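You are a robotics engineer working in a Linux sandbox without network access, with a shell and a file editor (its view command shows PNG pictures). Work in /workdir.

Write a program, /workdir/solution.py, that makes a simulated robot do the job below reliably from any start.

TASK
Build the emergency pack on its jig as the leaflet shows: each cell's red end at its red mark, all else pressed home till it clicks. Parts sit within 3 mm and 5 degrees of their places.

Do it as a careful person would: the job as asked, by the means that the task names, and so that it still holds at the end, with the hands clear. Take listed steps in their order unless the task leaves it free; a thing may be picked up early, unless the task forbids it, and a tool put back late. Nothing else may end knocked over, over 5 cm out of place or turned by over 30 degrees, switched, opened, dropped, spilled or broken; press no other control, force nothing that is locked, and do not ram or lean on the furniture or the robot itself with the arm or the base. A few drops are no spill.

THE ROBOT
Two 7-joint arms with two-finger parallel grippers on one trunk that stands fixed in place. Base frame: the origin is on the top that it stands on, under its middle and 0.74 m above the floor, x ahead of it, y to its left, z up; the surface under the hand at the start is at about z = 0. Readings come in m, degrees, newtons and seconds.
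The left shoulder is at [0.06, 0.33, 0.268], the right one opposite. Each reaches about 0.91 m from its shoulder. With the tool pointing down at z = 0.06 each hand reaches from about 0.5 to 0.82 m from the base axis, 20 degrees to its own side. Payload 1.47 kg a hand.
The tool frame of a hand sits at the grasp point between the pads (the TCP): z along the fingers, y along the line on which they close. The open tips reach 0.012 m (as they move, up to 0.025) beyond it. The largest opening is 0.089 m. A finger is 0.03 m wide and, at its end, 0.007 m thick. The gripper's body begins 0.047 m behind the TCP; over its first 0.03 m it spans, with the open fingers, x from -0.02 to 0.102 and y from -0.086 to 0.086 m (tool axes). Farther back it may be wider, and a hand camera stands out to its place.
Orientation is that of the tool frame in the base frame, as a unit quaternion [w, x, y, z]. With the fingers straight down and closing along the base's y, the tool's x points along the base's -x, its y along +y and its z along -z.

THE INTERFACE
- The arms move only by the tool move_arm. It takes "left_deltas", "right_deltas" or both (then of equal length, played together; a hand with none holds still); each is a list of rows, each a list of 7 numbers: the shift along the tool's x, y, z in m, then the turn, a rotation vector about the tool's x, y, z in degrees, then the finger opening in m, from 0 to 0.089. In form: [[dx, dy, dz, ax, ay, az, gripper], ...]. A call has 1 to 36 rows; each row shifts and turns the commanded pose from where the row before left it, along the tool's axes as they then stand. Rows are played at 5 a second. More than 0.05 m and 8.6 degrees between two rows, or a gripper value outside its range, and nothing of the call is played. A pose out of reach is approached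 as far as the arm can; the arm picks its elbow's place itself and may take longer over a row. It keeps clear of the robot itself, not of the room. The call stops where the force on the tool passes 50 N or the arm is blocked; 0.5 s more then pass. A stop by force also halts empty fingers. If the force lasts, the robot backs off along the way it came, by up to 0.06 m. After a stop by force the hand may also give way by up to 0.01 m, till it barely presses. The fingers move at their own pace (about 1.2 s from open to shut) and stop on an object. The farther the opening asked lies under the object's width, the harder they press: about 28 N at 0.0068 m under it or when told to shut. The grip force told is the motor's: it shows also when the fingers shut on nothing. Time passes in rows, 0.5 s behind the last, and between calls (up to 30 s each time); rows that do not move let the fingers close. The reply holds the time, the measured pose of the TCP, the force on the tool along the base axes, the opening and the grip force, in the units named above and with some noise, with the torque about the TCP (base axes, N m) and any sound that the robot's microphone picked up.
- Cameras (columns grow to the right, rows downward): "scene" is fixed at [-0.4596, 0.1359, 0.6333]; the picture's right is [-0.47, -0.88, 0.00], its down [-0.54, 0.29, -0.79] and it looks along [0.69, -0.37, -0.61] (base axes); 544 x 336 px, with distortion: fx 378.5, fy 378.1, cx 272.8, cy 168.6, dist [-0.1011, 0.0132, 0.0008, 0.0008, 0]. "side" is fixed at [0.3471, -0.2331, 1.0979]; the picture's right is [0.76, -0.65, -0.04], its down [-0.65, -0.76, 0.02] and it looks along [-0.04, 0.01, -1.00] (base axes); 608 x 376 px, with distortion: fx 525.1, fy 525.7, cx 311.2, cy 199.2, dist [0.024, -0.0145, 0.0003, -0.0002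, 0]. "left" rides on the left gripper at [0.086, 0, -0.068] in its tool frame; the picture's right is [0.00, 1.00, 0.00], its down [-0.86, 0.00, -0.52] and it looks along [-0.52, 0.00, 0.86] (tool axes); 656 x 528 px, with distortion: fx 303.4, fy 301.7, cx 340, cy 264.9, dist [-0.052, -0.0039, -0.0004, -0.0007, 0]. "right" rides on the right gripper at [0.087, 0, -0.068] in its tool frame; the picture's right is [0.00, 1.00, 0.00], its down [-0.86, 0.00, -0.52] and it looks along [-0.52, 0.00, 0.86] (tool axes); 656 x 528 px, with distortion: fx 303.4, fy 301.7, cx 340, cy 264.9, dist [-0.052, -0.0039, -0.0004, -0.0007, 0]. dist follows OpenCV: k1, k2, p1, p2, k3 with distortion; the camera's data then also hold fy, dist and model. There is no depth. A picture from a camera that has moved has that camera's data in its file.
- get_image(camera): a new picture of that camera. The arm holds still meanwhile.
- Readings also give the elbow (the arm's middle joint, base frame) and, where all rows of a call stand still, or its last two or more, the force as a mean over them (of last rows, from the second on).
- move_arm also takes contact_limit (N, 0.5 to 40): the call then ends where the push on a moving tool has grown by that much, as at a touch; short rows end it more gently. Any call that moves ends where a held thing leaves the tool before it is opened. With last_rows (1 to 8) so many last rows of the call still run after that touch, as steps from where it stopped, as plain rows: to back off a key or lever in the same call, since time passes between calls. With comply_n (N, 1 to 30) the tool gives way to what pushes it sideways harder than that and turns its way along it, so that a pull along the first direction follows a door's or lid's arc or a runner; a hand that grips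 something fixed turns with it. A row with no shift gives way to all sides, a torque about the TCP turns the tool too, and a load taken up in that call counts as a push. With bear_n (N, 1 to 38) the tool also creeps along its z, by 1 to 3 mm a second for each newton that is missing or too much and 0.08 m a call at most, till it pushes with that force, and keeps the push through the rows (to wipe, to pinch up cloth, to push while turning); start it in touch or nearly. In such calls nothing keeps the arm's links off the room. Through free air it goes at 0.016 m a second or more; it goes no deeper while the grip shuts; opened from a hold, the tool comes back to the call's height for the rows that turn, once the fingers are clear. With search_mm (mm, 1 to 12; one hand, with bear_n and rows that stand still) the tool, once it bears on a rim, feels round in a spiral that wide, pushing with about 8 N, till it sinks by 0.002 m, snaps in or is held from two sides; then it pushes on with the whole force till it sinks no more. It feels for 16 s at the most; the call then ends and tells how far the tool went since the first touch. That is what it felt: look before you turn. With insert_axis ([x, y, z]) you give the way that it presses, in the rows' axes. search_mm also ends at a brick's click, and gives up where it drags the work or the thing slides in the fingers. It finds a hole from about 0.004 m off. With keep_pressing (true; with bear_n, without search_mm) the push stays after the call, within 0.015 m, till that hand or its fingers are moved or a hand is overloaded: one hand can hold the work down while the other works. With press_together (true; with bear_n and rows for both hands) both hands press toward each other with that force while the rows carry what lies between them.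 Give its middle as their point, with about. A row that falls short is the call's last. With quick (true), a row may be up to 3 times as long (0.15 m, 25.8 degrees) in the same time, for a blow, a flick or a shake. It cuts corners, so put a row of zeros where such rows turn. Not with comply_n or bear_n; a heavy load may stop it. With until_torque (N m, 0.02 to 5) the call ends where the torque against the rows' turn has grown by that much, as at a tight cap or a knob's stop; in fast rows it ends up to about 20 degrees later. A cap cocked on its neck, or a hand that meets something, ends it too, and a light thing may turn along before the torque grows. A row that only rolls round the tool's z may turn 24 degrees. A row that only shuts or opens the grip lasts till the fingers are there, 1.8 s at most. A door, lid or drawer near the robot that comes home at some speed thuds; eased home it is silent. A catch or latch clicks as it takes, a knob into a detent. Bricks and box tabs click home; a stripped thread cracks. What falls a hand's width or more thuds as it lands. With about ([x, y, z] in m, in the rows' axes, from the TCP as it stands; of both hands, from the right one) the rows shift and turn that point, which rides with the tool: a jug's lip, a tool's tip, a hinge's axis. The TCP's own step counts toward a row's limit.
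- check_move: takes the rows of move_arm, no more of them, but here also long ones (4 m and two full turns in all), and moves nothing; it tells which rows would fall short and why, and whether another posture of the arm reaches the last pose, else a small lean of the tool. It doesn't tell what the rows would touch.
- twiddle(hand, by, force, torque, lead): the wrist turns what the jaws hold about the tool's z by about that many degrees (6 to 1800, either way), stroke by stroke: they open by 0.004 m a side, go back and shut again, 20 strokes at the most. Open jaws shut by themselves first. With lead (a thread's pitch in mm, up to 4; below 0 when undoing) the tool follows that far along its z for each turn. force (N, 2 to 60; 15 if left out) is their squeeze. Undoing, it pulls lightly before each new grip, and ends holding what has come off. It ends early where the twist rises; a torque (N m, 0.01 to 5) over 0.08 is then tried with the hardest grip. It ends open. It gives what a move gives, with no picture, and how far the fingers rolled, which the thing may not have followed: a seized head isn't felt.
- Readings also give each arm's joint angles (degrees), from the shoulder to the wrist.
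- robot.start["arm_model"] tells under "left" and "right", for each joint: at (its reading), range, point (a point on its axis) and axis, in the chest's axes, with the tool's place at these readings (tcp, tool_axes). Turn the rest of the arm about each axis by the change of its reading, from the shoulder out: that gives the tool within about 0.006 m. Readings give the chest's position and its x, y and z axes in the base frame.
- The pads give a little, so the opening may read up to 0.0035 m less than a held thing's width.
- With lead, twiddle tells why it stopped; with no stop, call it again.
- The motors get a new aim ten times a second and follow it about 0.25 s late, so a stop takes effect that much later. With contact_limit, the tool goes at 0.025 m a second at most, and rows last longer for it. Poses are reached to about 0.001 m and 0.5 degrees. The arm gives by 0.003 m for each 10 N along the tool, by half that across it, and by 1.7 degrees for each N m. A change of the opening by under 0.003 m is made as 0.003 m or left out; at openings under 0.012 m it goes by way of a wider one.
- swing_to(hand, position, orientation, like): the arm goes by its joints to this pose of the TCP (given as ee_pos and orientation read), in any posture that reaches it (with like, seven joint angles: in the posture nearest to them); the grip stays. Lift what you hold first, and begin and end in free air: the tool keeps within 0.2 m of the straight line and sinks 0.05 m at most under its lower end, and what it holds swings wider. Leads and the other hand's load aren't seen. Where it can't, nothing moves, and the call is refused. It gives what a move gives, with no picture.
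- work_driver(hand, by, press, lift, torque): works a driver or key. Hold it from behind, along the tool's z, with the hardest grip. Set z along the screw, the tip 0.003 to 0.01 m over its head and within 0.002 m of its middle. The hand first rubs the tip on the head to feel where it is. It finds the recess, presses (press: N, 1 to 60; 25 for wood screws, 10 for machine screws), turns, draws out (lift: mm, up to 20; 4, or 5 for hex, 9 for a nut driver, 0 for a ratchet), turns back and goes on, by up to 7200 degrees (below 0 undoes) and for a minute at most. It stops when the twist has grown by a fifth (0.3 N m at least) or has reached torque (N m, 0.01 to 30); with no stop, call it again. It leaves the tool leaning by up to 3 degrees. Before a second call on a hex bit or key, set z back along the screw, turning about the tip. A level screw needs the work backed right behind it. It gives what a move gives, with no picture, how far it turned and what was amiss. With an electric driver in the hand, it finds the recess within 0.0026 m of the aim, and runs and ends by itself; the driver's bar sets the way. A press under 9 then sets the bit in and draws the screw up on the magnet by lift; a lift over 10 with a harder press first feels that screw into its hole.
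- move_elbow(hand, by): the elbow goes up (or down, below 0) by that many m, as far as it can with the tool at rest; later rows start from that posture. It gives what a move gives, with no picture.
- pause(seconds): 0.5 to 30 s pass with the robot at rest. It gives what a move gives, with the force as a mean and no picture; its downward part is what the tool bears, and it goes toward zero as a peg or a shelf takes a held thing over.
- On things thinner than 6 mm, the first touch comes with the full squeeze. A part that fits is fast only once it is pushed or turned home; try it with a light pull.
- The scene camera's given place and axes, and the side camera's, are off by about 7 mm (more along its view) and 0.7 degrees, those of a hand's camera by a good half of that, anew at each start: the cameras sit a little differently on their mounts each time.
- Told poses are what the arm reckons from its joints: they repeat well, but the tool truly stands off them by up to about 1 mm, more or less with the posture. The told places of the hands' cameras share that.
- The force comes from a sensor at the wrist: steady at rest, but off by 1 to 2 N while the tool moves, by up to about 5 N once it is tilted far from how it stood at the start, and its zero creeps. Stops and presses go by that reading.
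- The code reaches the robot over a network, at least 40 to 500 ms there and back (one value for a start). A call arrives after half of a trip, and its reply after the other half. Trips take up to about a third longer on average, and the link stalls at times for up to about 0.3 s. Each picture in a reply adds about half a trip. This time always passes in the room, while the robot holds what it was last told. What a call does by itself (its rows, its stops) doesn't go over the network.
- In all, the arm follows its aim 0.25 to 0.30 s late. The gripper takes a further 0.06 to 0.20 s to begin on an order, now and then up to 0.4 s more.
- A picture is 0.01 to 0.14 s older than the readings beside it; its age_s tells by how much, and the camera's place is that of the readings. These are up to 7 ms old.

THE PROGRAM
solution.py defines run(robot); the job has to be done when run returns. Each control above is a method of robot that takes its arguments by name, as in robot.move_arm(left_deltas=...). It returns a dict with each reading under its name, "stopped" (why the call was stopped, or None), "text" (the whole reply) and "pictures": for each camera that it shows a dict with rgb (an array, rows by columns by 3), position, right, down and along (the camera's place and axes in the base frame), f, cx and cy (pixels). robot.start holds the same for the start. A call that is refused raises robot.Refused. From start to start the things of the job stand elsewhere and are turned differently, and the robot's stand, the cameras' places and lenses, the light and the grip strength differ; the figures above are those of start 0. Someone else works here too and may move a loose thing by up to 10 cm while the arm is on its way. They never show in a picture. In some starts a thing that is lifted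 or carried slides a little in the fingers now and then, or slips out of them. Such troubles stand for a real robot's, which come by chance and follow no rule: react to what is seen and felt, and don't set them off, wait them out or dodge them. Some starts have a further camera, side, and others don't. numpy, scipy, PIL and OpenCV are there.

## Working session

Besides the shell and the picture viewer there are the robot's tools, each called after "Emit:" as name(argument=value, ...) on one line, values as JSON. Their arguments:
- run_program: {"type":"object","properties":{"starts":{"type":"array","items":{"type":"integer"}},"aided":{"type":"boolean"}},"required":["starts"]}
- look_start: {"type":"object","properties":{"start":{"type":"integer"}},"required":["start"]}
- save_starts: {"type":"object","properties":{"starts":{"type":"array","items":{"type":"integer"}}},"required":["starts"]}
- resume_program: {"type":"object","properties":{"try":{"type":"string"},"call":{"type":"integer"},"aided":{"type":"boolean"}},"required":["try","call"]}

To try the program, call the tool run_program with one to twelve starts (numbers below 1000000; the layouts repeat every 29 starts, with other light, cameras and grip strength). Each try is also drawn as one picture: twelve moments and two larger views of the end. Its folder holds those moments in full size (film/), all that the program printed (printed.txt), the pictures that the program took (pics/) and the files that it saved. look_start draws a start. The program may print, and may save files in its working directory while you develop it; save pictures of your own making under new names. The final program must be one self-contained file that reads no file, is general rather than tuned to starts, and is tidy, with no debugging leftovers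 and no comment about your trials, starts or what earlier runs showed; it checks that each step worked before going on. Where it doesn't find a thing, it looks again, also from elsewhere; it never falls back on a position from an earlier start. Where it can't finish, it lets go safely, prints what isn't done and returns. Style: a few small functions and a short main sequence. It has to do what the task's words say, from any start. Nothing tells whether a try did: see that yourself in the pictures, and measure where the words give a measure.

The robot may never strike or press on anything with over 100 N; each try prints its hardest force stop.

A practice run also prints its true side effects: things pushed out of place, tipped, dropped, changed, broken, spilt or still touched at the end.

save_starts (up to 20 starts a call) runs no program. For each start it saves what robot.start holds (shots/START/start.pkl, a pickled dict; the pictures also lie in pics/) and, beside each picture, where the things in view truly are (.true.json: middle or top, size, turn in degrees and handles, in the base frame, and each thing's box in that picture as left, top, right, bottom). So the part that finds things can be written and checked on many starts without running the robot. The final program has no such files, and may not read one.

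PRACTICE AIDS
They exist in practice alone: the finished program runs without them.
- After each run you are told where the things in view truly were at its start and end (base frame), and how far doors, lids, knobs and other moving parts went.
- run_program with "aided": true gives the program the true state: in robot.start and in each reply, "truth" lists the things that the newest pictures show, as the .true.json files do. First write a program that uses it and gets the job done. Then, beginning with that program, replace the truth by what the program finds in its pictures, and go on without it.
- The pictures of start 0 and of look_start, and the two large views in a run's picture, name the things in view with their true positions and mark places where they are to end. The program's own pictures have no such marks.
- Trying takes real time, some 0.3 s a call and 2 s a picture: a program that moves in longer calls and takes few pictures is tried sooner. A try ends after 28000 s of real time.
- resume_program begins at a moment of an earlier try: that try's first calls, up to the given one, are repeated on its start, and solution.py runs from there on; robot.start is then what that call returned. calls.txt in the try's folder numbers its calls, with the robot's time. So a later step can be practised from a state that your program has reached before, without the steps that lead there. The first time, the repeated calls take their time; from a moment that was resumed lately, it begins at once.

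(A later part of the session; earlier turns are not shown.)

```bash
cd /workdir && wc -l src/*.py && cat src/b4_find.py
```

```text
    85 src/a_geom.py
   110 src/b1_shape.py
   232 src/b2_see.py
   149 src/b3_parts.py
   262 src/b4_find.py
   167 src/c_kin.py
   263 src/d_arm.py
   394 src/e_bench.py
   181 src/f_plan.py
   325 src/g_work.py
  2168 total
# ---------------------------------------------------------------- finding things in a picture

LIKENESS = .75 * (FAMILY[:, None] == FAMILY) + .25 * np.eye(len(COLOURS))
LIKENESS[CODE['white'], CODE['grey']] = 1
LIKENESS[[CODE['grey'], CODE['white'], CODE['black']], [CODE['black'], CODE['black'], CODE['grey']]] = .5
LIKENESS[CODE['metal'], [CODE[name] for name in ('grey', 'bench', 'wall', 'black')]] = 1
LIKENESS[:, CODE['hidden']] = .45


def agreement(picture, kind, poses):
    """How well the colours on and around a thing at each of the poses agree with the picture, from 0 to 1."""
    shape, local = kind.shape, inverse(picture.camera) @ np.reshape(poses, (-1, 4, 4))
    points, areas, colours = shape.skin
    ring = shape.frame(2.5 * MM + .015 * shape.size.max())
    R, t = local[:, :3, :3], local[:, None, :3, 3]
    seen = picture.colour_at(picture.pixels(np.r_[points, ring] @ R.transpose(0, 2, 1) + t))
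    eye = -t @ R
    weight = np.maximum(((eye - points) * areas).sum(2), 0)
    groups = colours[:, None] == np.unique(colours)
    shares = weight @ groups + 1e-9
    matches = (weight * LIKENESS[colours, seen[:, :len(points)]]) @ groups / shares
    shares = np.sqrt(shares / shares.sum(1, keepdims=True))
    around = np.full(len(COLOURS), .1)
    around[[CODE[name] for name in ('bench', 'wall', 'hidden', 'black')]] = 1, .7, .6, .5 + .5 * (kind is CELL)
    around[FAMILY == FAMILY[kind.mark]] = 0
    free = ~crosses(eye, ring - eye, shape.low - MM, shape.high + MM)
    clear = (free * around[seen[:, len(points):]]).sum(1) / (free.sum(1) + 1e-9)
    return np.exp((shares * np.log(matches + .03)).sum(1) / shares.sum(1)) * clear


def planar(x, y, yaw):
    """Poses along the bench, for many places at once."""
    x, y, yaw = np.broadcast_arrays(x, y, np.radians(yaw))
    T = np.tile(np.eye(4), (yaw.size, 1, 1))
    T[:, 0, 3], T[:, 1, 3], T[:, 1, 0], T[:, 0, 0] = x.ravel(), y.ravel(), np.sin(yaw).ravel(), np.cos(yaw).ravel()
    T[:, 0, 1], T[:, 1, 1] = -T[:, 1, 0], T[:, 0, 0]
    return T


def climb(rate, poses, spread, rounds=4):
    """The best pose near the given ones, by scattering ever closer around those that rate highest."""
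    random = np.random.default_rng(0)
    for narrowing in .6 ** np.arange(rounds):
        best = np.repeat(poses[np.argsort(-rate(poses))[:4]], 12, 0)
        steps = random.normal(0, narrowing, (3, len(best))) * (np.arange(len(best)) % 12 > 0)
        poses = best @ planar(steps[0] * spread, steps[1] * spread / 2, steps[2] * 6)
    rates = rate(poses)
    return poses[rates.argmax()], rates.max()


def match(picture, kind, rest, pixel):
    """The thing of this kind that agrees best with the picture, given that a mark of it shows at the pixel."""
    shape, poses = kind.shape, []
    yaws = np.arange(0, 360, 15 if kind.small else 6)
    for hull in itertools.compress(shape.hulls[:1] if kind.small else shape.hulls, shape.colours == kind.mark):
        mark = moved(rest, hull.points.mean(0))
        poses.append(planar(*picture.ground(pixel, mark[2])[0, :2], yaws) @ shift(-mark[0], -mark[1]))
    pose, score = climb(lambda poses: agreement(picture, kind, poses @ rest), np.concatenate(poses),
                        .08 * shape.size.max(), 2 if kind.small else 5)
    return Thing(kind, pose @ rest, np.linalg.norm(pose[:3, 3] - picture.eye), score)


def shows(picture, thing, pixel, margin=3 * MM):
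    """Whether the pixel lies on a thing."""
    local, shape = inverse(thing.pose) @ picture.camera, thing.kind.shape
    return crosses(local[:3, 3], picture.rays(pixel)[0] @ local[:3, :3].T, shape.low - margin, shape.high + margin)


def candidates(picture, kind, taken):
    """The things of one kind that the patches of its mark colour may belong to, outside the things taken."""
    marked = max(hull.area for hull in itertools.compress(kind.shape.hulls, kind.shape.colours == kind.mark))
    for pixel, area in picture.blobs(FAMILY[kind.mark]):
        if .04 * marked < area < marked and not any(shows(picture, thing, pixel) for thing in taken):
            things = [match(picture, kind, rest, pixel) for rest in kind.rests[:3]]
            if kind is COVER:  # it is all but square, so only the edges of its sign tell which way it lies
                things = [Thing(kind, things[0].pose @ turn(z=yaw), things[0].distance, things[0].score)
                          for yaw in (0, 90, 180, 270)]
            for thing in things:
                if thing.score > .3 and not kind.small:
                    thing.pose, support = settle(thing, [picture], (16, 8, 4, 2), (8, 8, 0, 0, 0, 8))
                    thing.score = (agreement(picture, kind, thing.pose)[0] + support) / 2
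            thing = max(things, key=lambda thing: thing.score + .04 * (thing is things[0] and kind is not COVER))
            if thing.score > .5:
                yield thing


def detect(picture, kinds, known):
    """The things of these kinds that a picture shows beside the known ones; the large ones are found first."""
    found = list(known)
    for small in (False, True):
        things = [thing for kind in kinds if kind.small == small for thing in candidates(picture, kind, found)]
        for thing in sorted(things, key=lambda thing: -thing.score):
            if not any(overlap(thing, other) for other in found):
                found.append(thing)
    return found[len(known):]


def overlap(a, b):
    """Whether two things would take up the same room."""
    return any((abs(moved(inverse(p.pose), q.middle) - p.kind.shape.middle) < p.kind.shape.size / 2 + 5 * MM).all()
               for p, q in ((a, b), (b, a)))


def socket_evidence(thing, picture):
    """Up to 2 where a picture shows the socket of a brick as expected, down to -1 where it should and does not."""
    sight = moved(inverse(thing.pose), picture.eye)
    facing = np.clip((-sight[2] / np.linalg.norm(sight) - .15) / .2, 0, 1)
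    sides = np.array([moved(turn(z=yaw), np.linspace((1, -.7, 0), (1, .7, 0), 7)) for yaw in (0, 90, 180, 270)])
    hole, face = np.multiply((*thing.kind.socket, 0), MM / 2), thing.kind.shape.size / 2
    pixels = picture.project(moved(thing.pose, np.r_[sides * hole * .55, sides * (hole + face) / 2]))
    if (picture.colour_at(pixels) == CODE['hidden']).any():
        return 0.
    inner, rim = sample(picture.rgb, pixels).max(2).mean(1).reshape(2, 4)
    dimming = .68 if thing.kind is CORD else .87
    return facing * np.clip((dimming - inner.mean() / (np.sort(rim)[1] + .1)) / .1, -1, 2)


def shading(picture, shape, pose):
    """How closely the light and shade on a shape at a pose follow the way its faces point; 0 if not at all."""
    local = inverse(picture.camera) @ pose
    corners = picture.pixels(moved(local, shape.corners))
    grid = np.dstack(np.meshgrid(*np.linspace(corners.min(0), corners.max(0), 40).T))
    depth, piece = (found.reshape(40, 40) for found in shape.hit(local, picture.rays(grid)))
    shown = (piece >= 0) & (picture.colour_at(grid) != CODE['hidden'])
    inner = cv2.erode(shown.astype(np.uint8), np.ones((3, 3)), borderValue=0) > 0
    if inner.sum() < 200:
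        return 0.
    points = moved(inverse(local), picture.rays(grid[inner]) * depth[inner, None])
    terms = np.c_[shape.normals(points, piece[inner]), shape.colours[piece[inner], None] == np.unique(shape.colours)]
    light = np.log(sample(picture.rgb, grid)[inner] + 15)
    unexplained = light - terms @ np.linalg.lstsq(terms, light, rcond=1e-4)[0]
    return np.log((light.var(0).sum() + 3e-4) / (unexplained.var(0).sum() + 3e-4))


def resemblance(thing, picture):
    """How well a picture shows a small thing lying like this, by its edges, its colours and its shading."""
    pose, support = settle(thing, [picture], (8, 4, 2), (2, 2, 0, 0, 0, 2))
    return support + agreement(picture, thing.kind, pose)[0] + .4 * shading(picture, thing.kind.shape, pose)


def distinct(things):
    """The things, the best match first, without those that lie like a better one."""
    things = sorted(things, key=lambda thing: -thing.score)
    return [thing for i, thing in enumerate(things) if not any(alike(thing, other) for other in things[:i])]


def ways_of_lying(kind, pictures, middle):
    """A small thing near a point in each way that it may rest and face, fitted to the edges in the pictures."""
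    for rest in kind.rests:
        rough = match(pictures[0], kind, rest, pictures[0].project(middle))
        for start in distinct(Thing(kind, spun(rough.pose, rough.middle, yaw=yaw)) for yaw in range(0, 360, 30)):
            start.pose, start.score = settle(start, pictures, (12, 8, 4, 2))
            yield start


def identify(kinds, pictures, middle, expected):
    """The ways in which a small thing near a point may lie, the likeliest first."""
    guesses = distinct(thing for kind in kinds for thing in ways_of_lying(kind, pictures, middle))[:12]
    for thing in guesses:
        thing.score = np.mean([resemblance(thing, picture) for picture in pictures])
        thing.score += expected.lead * (expected.sure and alike(thing, expected))
        if thing.kind.socket:
            evidence = [socket_evidence(thing, picture) for picture in pictures]
            thing.score += .3 * max(evidence, key=abs) + .25 * min(0, thing.pose[2, 2])
    return distinct(guesses)


def novelty(picture, kind, poses):
    """How much better a thing at each of the poses explains a picture than the known things do without it."""
    points, areas, colours = kind.shape.skin
    sizes = np.linalg.norm(areas, axis=1)
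    stress = 1 / np.sqrt((colours[:, None] == colours) @ sizes)  # small marks count for more than their area
    local = inverse(picture.camera) @ np.reshape(poses, (-1, 4, 4))
    R, t = local[:, :3, :3], local[:, None, :3, 3]
    placed = points @ R.transpose(0, 2, 1) + t
    pixels = picture.pixels(placed)
    depth, explained = np.moveaxis(sample(picture.backdrop, pixels), -1, 0)
    gain = np.where(placed[..., 2] < depth + MM, LIKENESS[colours, picture.colour_at(pixels)] - .8 * explained - .1, 0)
    weight = np.maximum((-t @ R)[:, 0] @ areas.T, 0) / np.linalg.norm(t, axis=2)
    return 4 * (weight * gain) @ stress / (sizes @ stress)


def proposals(picture, kind, colour, attitude, random, count=1200):
    """Random poses about an attitude that have a colour of the thing where the picture shows it unexpectedly."""
    depth, explained = np.moveaxis(picture.backdrop, -1, 0)
    mask = (FAMILY[picture.classes] == FAMILY[colour]) & (LIKENESS[colour, picture.classes] > explained)
    rows, columns = np.nonzero(cv2.erode(mask.astype(np.uint8), np.ones((3, 3))))
    if not len(rows):
        return np.zeros((0, 4, 4))
    chosen, (points, _, colours) = random.integers(len(rows), size=count), kind.shape.skin
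    nearer = depth[rows[chosen], columns[chosen]] - random.uniform(0, .012 + 1.4 * kind.shape.size[2], count)
    marks = moved(picture.camera, picture.rays(np.c_[columns, rows][chosen]) * nearer[:, None])
    poses = planar(0, 0, random.uniform(0, 360, count))
    tilts = random.normal(0, 120 if kind.shape.size.max() < .05 else 1 / kind.shape.size[[1, 0, 2]] ** .8, (count, 3))
    poses[:, :3, :3] = poses[:, :3, :3] @ Rotation.from_rotvec(tilts, degrees=True).as_matrix() @ attitude[:3, :3]
    poses[:, :3, 3] = marks - (poses[:, :3, :3] @ random.choice(points[colours == colour], count)[..., None])[..., 0]
    return poses


def tumble(rate, poses, shape, random):
    """The poses that rate highest, each improved by ever smaller random shifts and turns."""
    poses = poses[np.argsort(-rate(poses))[:40]]
    for narrowing in .8 ** np.arange(14):
        steps = np.tile(np.eye(4), (20, 1, 1))
        levers = np.linalg.norm(shape.size * (1 - np.eye(3)), axis=1) / 2
        stride = narrowing * (2 * MM + .03 * shape.size.max())
        steps[1:, :3, :3] = Rotation.from_rotvec(random.normal(0, 1.5 * stride / levers, (19, 3))).as_matrix()
        steps[1:, :3, 3] = random.normal(0, stride, (19, 3))
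        tried = poses[:, None] @ shift(*shape.middle) @ steps @ shift(*-shape.middle)
        rates = rate(tried).reshape(-1, 20)
        poses = tried[np.arange(len(tried)), rates.argmax(1)][np.argsort(-rates.max(1))[:max(6, int(.85 * len(tried)))]]
    return poses


def upset_poses(rate, kind, pictures, middle):
    """The poses about a point in which a large thing may lie upset on the bench, each fitted to the pictures."""
    all_round = planar(*middle[:2], range(0, 360, 6))
    for rest in resting(kind.shape, *UPSETS.get(kind, [])):
        flat = climb(lambda poses: rate(poses @ rest), all_round, .2 * kind.shape.size[0], 6)[0]
        for yaw in (0, 90, 180, 270):
            yield settle(Thing(kind, flat @ turn(z=yaw) @ rest), pictures, (16, 8, 4), (8, 8, 0, 0, 0, 8))[0]


def fallen_poses(rate, kind, pictures, straight):
    """The poses straight over a seat, and after them those in which a fallen thing most likely lies."""
    random, poses = np.random.default_rng(0), list(straight)
    for colour, attitude in [(kind.mark, turn()), *[(kind.shape.colours[0], upset) for upset in UPSETS.get(kind, [])]]:
        anyhow = np.concatenate([straight, *[proposals(each, kind, colour, attitude, random) for each in pictures]])
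        poses.extend(tumble(rate, anyhow, kind.shape, random)[:6 if colour == kind.mark else 3])
    return poses + list(upset_poses(rate, kind, pictures, moved(max(poses, key=rate), kind.shape.middle)))


def locate(kind, pictures, seat):
    """A thing that may lie anyhow on the known ones, perhaps on its seat; None if the pictures do not show it."""
    straight, guesses = [raised(seat, height) for height in np.linspace(0, kind.entry, 3)], []

    def rate(poses):
        return np.mean([novelty(picture, kind, poses) for picture in pictures], 0)

    for index, pose in enumerate(fallen_poses(rate, kind, pictures, straight)):
        thing = Thing(kind, pose)
        thing.sure, tilt = index < len(straight), 2 if index < len(straight) else 8
        thing.pose, support = settle(thing, pictures, (8, 5, 3, 2), (2, 2, 2, tilt, tilt, tilt))
        thing.sure &= gap(thing.pose, seat)[1] < 20
        gain = rate(thing.pose)[0]
        thing.score = gain + support / 2 + .12 * thing.sure + .03 * thing.pose[2, 2]
        log('  stray', index, thing.middle * 1e3, rotation_vector(inverse(seat) @ thing.pose), gain, support)  #dev
        support -= .15 * (kind in UPSETS and not thing.upright)
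        if gain > (.3 if kind.small else .07) and support > .3 and gain + support > .6 and thing.middle[2] > 2 * MM:
            guesses.append(thing)
    thing = max(guesses, key=lambda thing: thing.score, default=None)
    if thing and kind is CELL:
        roll = np.degrees(np.arctan2(thing.pose[2, 0], thing.pose[2, 2]))
        thing.pose = thing.pose @ shift(*kind.shape.middle) @ turn(y=roll) @ shift(*-kind.shape.middle)
    log_located(thing, seat)  #dev
    return thing


def alike(a, b):
    return a.kind is b.kind and any(gap(a.pose @ twin, b.pose)[1] < 20 for twin in a.kind.twins)
```

```bash
cd /workdir && cat src/e_bench.py
```

```text
# ---------------------------------------------------------------- the bench

BENCH = np.array([.64, .43])  # half sizes; the jig is in the middle, partitions stand beyond its +x and +y
SQUARE = .01


def viewpoints(target, distance, pitches):
    """Tool poses all round a target that have it in the free middle of the hand camera's picture."""
    back = shift(-.0865, 0, .068) @ shift(.36 * distance, 0, -.93 * distance)
    return np.array([shift(*target) @ down(yaw, pitch) @ back for yaw in range(0, 360, 20) for pitch in pitches])


def sameness(sights, target, pictures):
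    """A cost for directions from a target that are like those of earlier pictures."""
    return sum(3 * (sights @ (each.eye - target) / np.linalg.norm(each.eye - target)) ** 4 for each in pictures)


class Bench:
    """What is known of the bench: the jig, the leaflet and the parts.

    Its squares are marked when they have been seen, seen bare, or last seen with something odd on them.
    """

    def __init__(self, robot):
        self.robot, self.clicked = robot, False
        self.arms = [Arm(robot, name, self) for name in ('left', 'right')]
        self.stand = stand_blocks([arm.chain.foot for arm in self.arms])
        self.jig = self.leaflet = None
        self.loose, self.seated, self.last_seen, self.failures, self.misses = [], [], {}, 0, 0
        self.grid = np.dstack(np.meshgrid(*[np.arange(SQUARE / 2 - half, half, SQUARE) for half in BENCH], [0]))
        self.seen, self.bare, self.odd = np.zeros((3, *self.grid.shape[:2]), bool)

    @property
    def things(self):
        return [self.jig, *self.seated, *self.loose]

    @property
    def wanted(self):
        return [kind for kind in KINDS if any(kind is step.kind for step in STEPS[len(self.seated):])]

    def parent(self, step):
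        return next(thing for thing in (self.jig, *self.seated) if thing.kind is step.parent)

    def seat(self, step):
        return self.parent(step).pose @ step.seat

    @property
    def squares(self):
        return moved(self.jig.pose, self.grid)

    def under(self, blocks, margin):
        """Which squares lie within a margin of these obstacles."""
        return clearance(balls_at(self.squares), blocks).reshape(self.bare.shape) < margin

    def footprint(self, thing):
        """The squares that become bare when a thing is taken away; a cell leaves its rack behind."""
        return self.under([] if thing.kind is CELL else [thing.block()], .015)

    @property
    def tall(self):
        """What stands up from the bench: the robot's stand and the leaflet with its prop."""
        if self.leaflet is None:
            return self.stand
        sheet, foot = self.leaflet.pose, self.leaflet.pose @ inverse(LEAN)
        return self.stand + [block(sheet @ shift(0, .153, -.038), (.215, .153, .035)),
                             block(sheet @ shift(0, .19, -.035), (.21, .115, .035), .012),
                             block(foot @ shift(0, .155, .09), (.21, .04, .09), .012)]

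    @property
    def fixed(self):
        """The tall things, the berth that the robot keeps round the feet of its arms, and the partitions."""
        berths = [block(shift(*arm.chain.foot) @ shift(.019, 0, .061), (0, 0, 0), .065) for arm in self.arms]
        return self.tall + berths + [block(self.jig.pose @ shift(*side * (BENCH + 2 + out), low + 2), (2, 2, 2))
                                     for side in np.eye(2) for out, low in ((.005, -1), (-.01, .08))]

    def over(self, tool, height):
        """Where a tool pose is approached from: higher up in the plane of the pads, and back from a foot near by."""
        outward = min((moved(tool, (0, 0, .02))[:2] - arm.chain.foot for arm in self.arms), key=np.linalg.norm)
        level = np.cross(tool[:3, 1], (0, 0, 1)) / np.linalg.norm(tool[:2, 1])
        back = level * np.sign(level[:2] @ outward) * (np.linalg.norm(outward) < .115)
        return shift(*np.cross(level, tool[:3, 1]) * height + back * abs(height) / 2) @ tool

    def dress(self, picture, taker=None):
        """Tells a picture what is in view, and hides the robot, the leaflet and the room in it."""
        if taker:
            tool = inverse(taker.mount @ taker.correction)
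            picture.riders = {Thing(hand_kind(round(taker.width / MM)), taker.pose): tool}
            if taker.load:
                picture.riders[taker.load] = tool @ taker.held
        picture.scene = [self.leaflet, self.jig, *self.seated] if self.leaflet else []
        blocks = [*self.tall]
        for arm in self.arms:
            links = arm.balls(arm.q, arm.opening)[1][0]
            blocks += [block(shift(*b[:3]), (0, 0, 0), b[3]) for b in links] if arm is taker else arm.blocks(arm.q)

        def covered(rays):
            mask = blocked(picture.eye, rays, blocks) | (rays[:, 2] > -.1)
            for thing, local in picture.riders.items():
                mask |= thing.kind.shape.hit(local, rays @ picture.camera[:3, :3])[1] >= 0
            return mask

        def beyond(rays, height, margin):
            points = picture.eye + rays * (height - picture.eye[2]) / np.minimum(rays[:, 2:], -.1)
            return (abs(moved(inverse(self.jig.pose), points)[:, :2]) > BENCH + margin).any(1)

        picture.hide(covered)
        if self.leaflet:
            picture.hide(lambda rays: beyond(rays, .025, .01))
            picture.hide(lambda rays: beyond(rays, 0, -.01), CELL.shape.colours)

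    def find_jig(self):
        """Finds the jig, and the leaflet behind it, which tells the jig's ends apart."""
        shots = self.robot.start['pictures']
        for _ in range(5):
            pictures = [Picture(data) for data in shots.values()]
            for name, picture in zip(shots, pictures):
                self.dress(picture, next((arm for arm in self.arms if arm.name == name), None))
            jigs = [jig for picture in pictures for jig in candidates(picture, JIG, [])]
            votes = {jig: sum(other.score for other in jigs if gap(jig.pose, other.pose)[0] < .04) for jig in jigs}
            if max(votes.values(), default=0) > .9:
                self.jig = max(jigs, key=lambda jig: votes[jig] + jig.score - .2 * jig.distance)
                if self.find_leaflet(pictures):
                    return
            for arm in self.arms:
                arm.line(raised(arm.pose, .02) @ turn(z=-35 * np.sign(arm.q[6]) * arm.chain.sense), contact_limit=8)
            shots = {name: self.robot.get_image(camera=name)['pictures'][name] for name in shots}
        raise Trouble('the jig and the leaflet were not found')

    def find_leaflet(self, pictures):
        sheet = np.random.default_rng(0).uniform((-.26, -.05, 0), (.26, .355, 0), (400, 3))
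        on_it = np.where((abs(sheet - LEAFLET.shape.middle) < LEAFLET.shape.size / 2)[:, :2].all(1), 1, -1)
        paper = np.zeros(len(COLOURS))
        paper[[CODE['grey'], CODE['bench'], CODE['wall']]] = .5, -1, -1

        def rate(poses):
            points = (poses @ LEAN)[:, None, :3, 3] + sheet @ (poses @ LEAN)[:, :3, :3].transpose(0, 2, 1)
            return sum(paper[picture.colour_at(picture.project(points))] @ on_it for picture in pictures) / len(sheet)

        behind = planar(*np.meshgrid(np.arange(-.2, .21, .03), np.arange(.05, .28, .025), (-8, 0, 8)))
        sides = [self.jig.pose, self.jig.pose @ turn(z=180)]
        (pose, score), side = max(((climb(rate, side @ behind, .02, 5), side) for side in sides), key=lambda s: s[0][1])
        log('leaflet', score, [float(round(climb(rate, side @ behind, .02)[1], 2)) for side in sides])  #dev
        if score > .5:
            leaflet = Thing(LEAFLET, pose @ LEAN)
            leaflet.pose = settle(leaflet, pictures, (8, 5), (5, 5, 0, 0, 0, 2))[0]
            self.jig.pose, self.leaflet = side, leaflet
        return self.leaflet is not None

    def make_room(self):
        """Folds each arm into a posture, turned away from the work, in which it waits."""
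        for arm in self.arms:
            q = np.radians([(yaw, shoulder, 0, elbow, 0, 180 - shoulder - elbow, 0) for yaw in range(-90, 86, 5)
                            for shoulder, elbow in ((-22, 108), (-22, 90), (-8, 75))])
            hands = arm.chain.forward(q)[0][:, :2, 3]
            work, mate = (np.linalg.norm(hands - spot, axis=1) for spot in (self.jig.pose[:2, 3], arm.other.chain.foot))
            worth = np.minimum(work, .55) + np.minimum(mate, .8) - .05 * abs(q[:, 0] - q[work.argmin(), 0])
            arm.rest = q[np.argmax(worth + .1 * q[:, 3] + 50 * arm.room(q, self.fixed, OPEN))]
        with contextlib.suppress(Trouble):
            self.arms[1].park()
        for arm in self.arms:
            arm.park()

    def look(self, target, distance, arms=None, pitches=(25, 0, -20), wish=lambda sights: 0):
        """Takes a hand camera to where it sees the target; wish is the cost of each direction from the target."""
        for farther, leans in (((1, 1.35), pitches), ((1, 1.5, 2.2), (40, 20, -10, -35, -50, -60))):
            poses = np.concatenate([viewpoints(target, distance * factor, leans) for factor in farther])
            for arm, posture in self.best_views(target, poses, distance, arms or self.arms, wish)[:4]:
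                with contextlib.suppress(Trouble):
                    arm.prepare_grip(OPEN)
                    arm.swing(posture)
                    return arm, arm.picture()
        raise Trouble('no camera can get a view of the place')

    def best_views(self, target, poses, distance, arms, wish):
        """The arms and postures that take these tool poses with a free sight of the target, the best first."""
        sights = poses[:, :3, :3] @ self.arms[0].mount[:3, 3] + poses[:, :3, 3] - target
        lines = target + sights[:, None] * np.linspace(.1, 1, 10)[:, None]
        hidden = clearance(np.concatenate([lines, 0 * lines[..., :1]], 2), self.tall) < 0
        lengths = np.linalg.norm(sights, axis=1)
        options = []
        for arm in arms:
            q, cost = arm.costs(poses, OPEN, self.things, margin=.01)
            cost += wish(sights / lengths[:, None]) + 3 * (lengths / distance - 1) + 9 * hidden
            cost += .12 * abs(q - arm.q).max(1)
            options += [(c, arm, posture) for c, posture in zip(cost, q) if c < 9]
        return [option[1:] for option in sorted(options, key=lambda option: option[0])]

    def views_of_jig(self):
        """Pictures from all round the jig, each with the arm that took it, its pose and its posture."""
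        for arm in self.arms:
            for along, way, pitch in ((-.09, 90, -10), (.09, 90, 20), (.03, 180, 0), (0, 270, 20), (-.03, 0, 10)):
                side = self.jig.pose[:3, :3] @ turn(z=way)[:3, 0]
                with contextlib.suppress(Trouble):
                    picture = self.look(moved(self.jig.pose, (along, 0, 0)), .23, [arm], (pitch, 0, 35),
                                        lambda sights: 2 - 4 * sights @ side)[1]
                    yield picture, arm, arm.pose, arm.q

    def fit_arms(self, views):
        """Finds the jig's exact place and the errors of the joints and the hand cameras; returns how well they fit."""
        rough, taken = self.jig.pose, {arm: [view[0] for view in views if view[1] is arm] for _, arm, _, _ in views}

        def assume(x):
            self.jig.pose = rough @ nudge(x)
            for arm, own in zip(self.arms, x[6:].reshape(2, -1)):
                arm.correction, arm.errors = nudge(own), np.radians(own[6:])
            for picture, arm, pose, q in views:
                picture.camera = arm.true(pose, q) @ arm.mount @ arm.correction
            return ([inverse(view[0].camera) @ self.jig.pose for view in views]
                    + [inverse(arm.mount @ arm.correction) for arm in taken])

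        x, support = adjust([(view[0], self.jig) for view in views] + [(blend(taken[arm]), FINGERS) for arm in taken],
                            assume, (5, 5, 0, 0, 0, 2, *2 * (3, 3, 6, .35, .35, .35, *7 * [.03])), (16, 10, 5, 3, 2, 2))
        assume(x)
        log('calibrated', x[:6], x[6:19], x[19:], support)  #dev
        return support

    def calibrate(self):
        """Checks the arms and their cameras against the jig, and takes in what else those pictures show."""
        views = list(self.views_of_jig())
        pictures = [view[0] for view in views]
        if len(pictures) < 3:
            raise Trouble('the hand cameras could not get round the jig')
        self.jig.pose = settle(self.jig, pictures, (40, 30, 20), (20, 20, 0, 0, 0, 4))[0]
        if self.fit_arms(views) < .4:
            raise Trouble('the cameras could not be checked against the jig')
        pose, support = settle(self.leaflet, pictures, (30, 20, 10, 4), (15, 15, 0, 0, 0, 4))
        log('leaflet', inverse(self.leaflet.pose @ inverse(LEAN)) @ pose[:, 3] * 1e3, support)  #dev
        if support > .25:
            self.leaflet.pose = pose
        for picture in pictures:
            self.update(picture)

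    def update(self, picture):
        """Takes in the loose parts that a picture shows, and forgets those that it shows to be gone."""
        for thing in list(self.loose):
            colours = picture.colour_at(picture.project(moved(thing.pose, thing.kind.shape.skin[0])))
            if np.mean(colours == CODE['bench']) > .7 and np.linalg.norm(thing.middle - picture.eye) < .4:
                self.loose.remove(thing)
        for thing in detect(picture, self.wanted, [self.jig, *self.seated]):
            rivals = [other for other in self.loose if overlap(thing, other)]
            if thing.merit > .2 and all(thing.merit > other.merit for other in rivals):
                self.loose = [other for other in self.loose if other not in rivals] + [thing]
        self.mark_squares(picture)
        log_things(self)  #dev

    def mark_squares(self, picture):
        colours, sights = picture.colour_at(picture.project(self.squares)), self.squares - picture.eye
        shown = (np.linalg.norm(sights, axis=2) < .5) & (colours != CODE['hidden'])
        screened = blocked(picture.eye, sights[shown], [thing.block() for thing in self.things])
        self.seen |= shown
        self.bare |= shown & (colours == CODE['bench'])
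        self.odd[shown] = np.where(screened, self.odd[shown], colours[shown] != CODE['bench'])

    def oddities(self, near):
        """The places where something unknown lies on the bench, the nearest to a point first."""
        odd = self.odd & ~self.under([thing.block() for thing in self.things] + self.tall, .02)
        count, labels = cv2.connectedComponents(cv2.erode(odd.astype(np.uint8), np.ones((2, 2))))
        places = [self.squares[labels == label].mean(0) for label in range(1, count)]
        return sorted(places, key=lambda place: np.linalg.norm(place - near))

    def explore(self, near):
        """Looks at a stretch of the bench near a point that has not been seen yet, if there is one."""
        squares = self.squares
        feet = np.min([np.linalg.norm(squares[..., :2] - arm.chain.foot, axis=2) for arm in self.arms], 0)
        behind_leaflet = block(self.leaflet.pose @ inverse(LEAN) @ shift(y=.5), (.215, .435, 1))
        unseen = ~self.seen & (feet < .9) & (abs(self.grid[..., :2]) < BENCH - .02).all(2)
        unseen &= ~self.under([*self.tall, behind_leaflet], .015)
        worth = cv2.blur(unseen.astype(float), (21, 21)) * unseen
        if worth.max() < .02:
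            return False
        target = squares.reshape(-1, 3)[np.argmax(worth * np.exp(-np.linalg.norm(squares - near, axis=2) / .15))]
        self.seen |= np.linalg.norm(squares - target, axis=2) < .04
        with contextlib.suppress(Trouble):
            self.update(self.look(target, .3, pitches=(10, -5, -20))[1])
        return True

    def openness(self, spots, points, thing):
        """How far the points, taken to each of the spots, stay from anything but bare bench and this thing."""
        free = self.bare | self.footprint(thing)
        free &= ~self.under([other.block() for other in self.things if other is not thing] + self.tall, .006)
        distance = (cv2.distanceTransform(np.pad(free, 1).astype(np.uint8), cv2.DIST_L2, 5) - .5) * SQUARE
        local = inverse(self.jig.pose) @ spots
        places = points @ local[:, :2, :3].transpose(0, 2, 1) + local[:, None, :2, 3]
        return sample(distance, (places + BENCH) / SQUARE + .5).min(1)

    def suspects(self, kind):
        """The loose things that may be of a kind, the likeliest first; small ones are easily mistaken from afar."""
        return sorted((thing for thing in self.loose if thing.kind is kind or kind.small and thing.kind.small
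                       and not thing.sure and FAMILY[thing.kind.mark] == FAMILY[kind.mark]),
                      key=lambda thing: -thing.score - (thing.kind is kind) - thing.sure - 3 * thing.stray)

    def survey(self):
        """Looks over the bench until there is something for each step."""
        for _ in range(10):
            alikes = [(kind.small and FAMILY[kind.mark]) or kind.name for kind, _, _ in STEPS]
            found = [(t.kind.small and FAMILY[t.kind.mark]) or t.kind.name for t in self.loose if t.score > .65]
            if all(found.count(key) >= alikes.count(key) for key in alikes) or not self.explore(self.jig.middle):
                return

    def close_look(self, thing):
        """A picture of a thing from near by; of a small one aslant, so that its sides show."""
        others = [other.block() for other in self.things if other is not thing]

        def wish(sights):
            screened = clearance(balls_at(thing.middle + .015 * sights), others) < .012
            return thing.kind.small * (5 * np.maximum(0, sights[:, 2] - .7) + 2 * screened)

        return self.look(thing.middle, .09 + .4 * thing.kind.shape.size.max(), pitches=(25, 5, -20), wish=wish)[1]

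    def examine(self, thing):
        """Looks closely at a thing until it is clear what it is and how it lies; None if it is not there."""
        expected, picture = thing, self.close_look(thing)
        self.update(picture)
        near = [other for other in self.suspects(thing.kind) if np.linalg.norm(other.middle - thing.middle) < .02]
        if not near:
            return None
        thing, pictures = near[0], [picture]
        if thing.kind.small:
            kinds = [kind for kind in self.wanted if kind.small and FAMILY[kind.mark] == FAMILY[thing.kind.mark]]
            while True:
                best, second = identify(kinds, pictures, thing.middle, expected)[:2]
                log_guesses([best, second])  #dev
                if best.score > max(1.3, second.score + .15) or len(pictures) == 3:
                    break
                bottoms = -np.array([best.pose[:3, 2], second.pose[:3, 2]])
                pictures.append(self.look(best.middle, .1, wish=lambda sights: (
                    3 - 4 * (sights @ bottoms.T).max(1) + sameness(sights, best.middle, pictures)))[1])
            thing.kind, thing.pose, thing.lead = best.kind, best.pose, min(.2, best.score - second.score)
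        thing.sure = True
        return thing

    def look_round(self, place, distance):
        """Three pictures of a place from different sides."""
        pictures = []
        for _ in range(3):
            pictures.append(self.look(place, distance, wish=lambda sights: sameness(sights, place, pictures))[1])
        return pictures

    def rummage(self, step, place):
        """Looks for a part near a place, however it may lie; returns it if it is astray on or against other things."""
        for second in (False, True):
            pictures = self.look_round(place, .14 + .3 * step.kind.shape.size.max())
            for picture in pictures:
                picture.scene += [other for other in self.loose if other.score > .7]
            thing = locate(step.kind, pictures, self.seat(step))
            if thing is None:
                for picture in pictures:
                    self.update(picture)
                return None
            others = [other.block() for other in (self.leaflet, *self.things) if other.score > .6]
            thing.stray = (clearance(balls_at(moved(thing.pose, step.kind.shape.frame())), others).min() < 8 * MM
                           or thing.corners[:, 2].min() > 5 * MM or not step.kind.small and thing.pose[2, 2] < .995)
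            if second or not thing.stray or np.linalg.norm((thing.middle - place)[:2]) < .035:
                self.loose.append(thing)
                return thing if thing.stray else None
            place = thing.middle

    def follow_up(self, step, suspect, thorough):
        """The part that a suspect turns out to be, or None."""
        self.loose.remove(suspect)
        with contextlib.suppress(Trouble):
            thing = None if suspect.stray or thorough else self.examine(suspect)
            if thing is None and (suspect.stray or suspect.score > .8 and suspect.kind is step.kind):
                return self.rummage(step, suspect.middle)
            return thing
        return None

    def search(self, step):
        """Looks over the bench, then closely at the jig and at anything odd; yields what each look finds astray."""
        last, self.seen[:] = self.last_seen.get(step.kind, self.jig.middle), False
        while self.explore(last):
            yield None
        log('odd', *np.multiply(self.oddities(last), 1e3))  #dev
        for place in (self.jig.middle, *self.oddities(last)[:4], last):
            with contextlib.suppress(Trouble):
                yield self.rummage(step, place)

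    def find(self, step):
        """The loose part for a step, freshly examined."""
        thorough = self.failures % 4 == 3
        for suspect in self.suspects(step.kind)[:1]:
            self.last_seen[step.kind] = suspect.middle
        for thing in itertools.chain([None], self.search(step)):
            for _ in range(5):
                if (thing is None or thing.kind is not step.kind) and self.suspects(step.kind):
                    thing, thorough = self.follow_up(step, self.suspects(step.kind)[0], thorough), False
            if thing and thing.kind is step.kind:
                return thing
        self.misses += 1
        for thing in self.loose:  # the part may have been taken for another
            thing.sure, thing.distance = False, 1.
        raise (Trouble if self.misses < 4 else Failure)(f'no {step.kind.name} was found')
```

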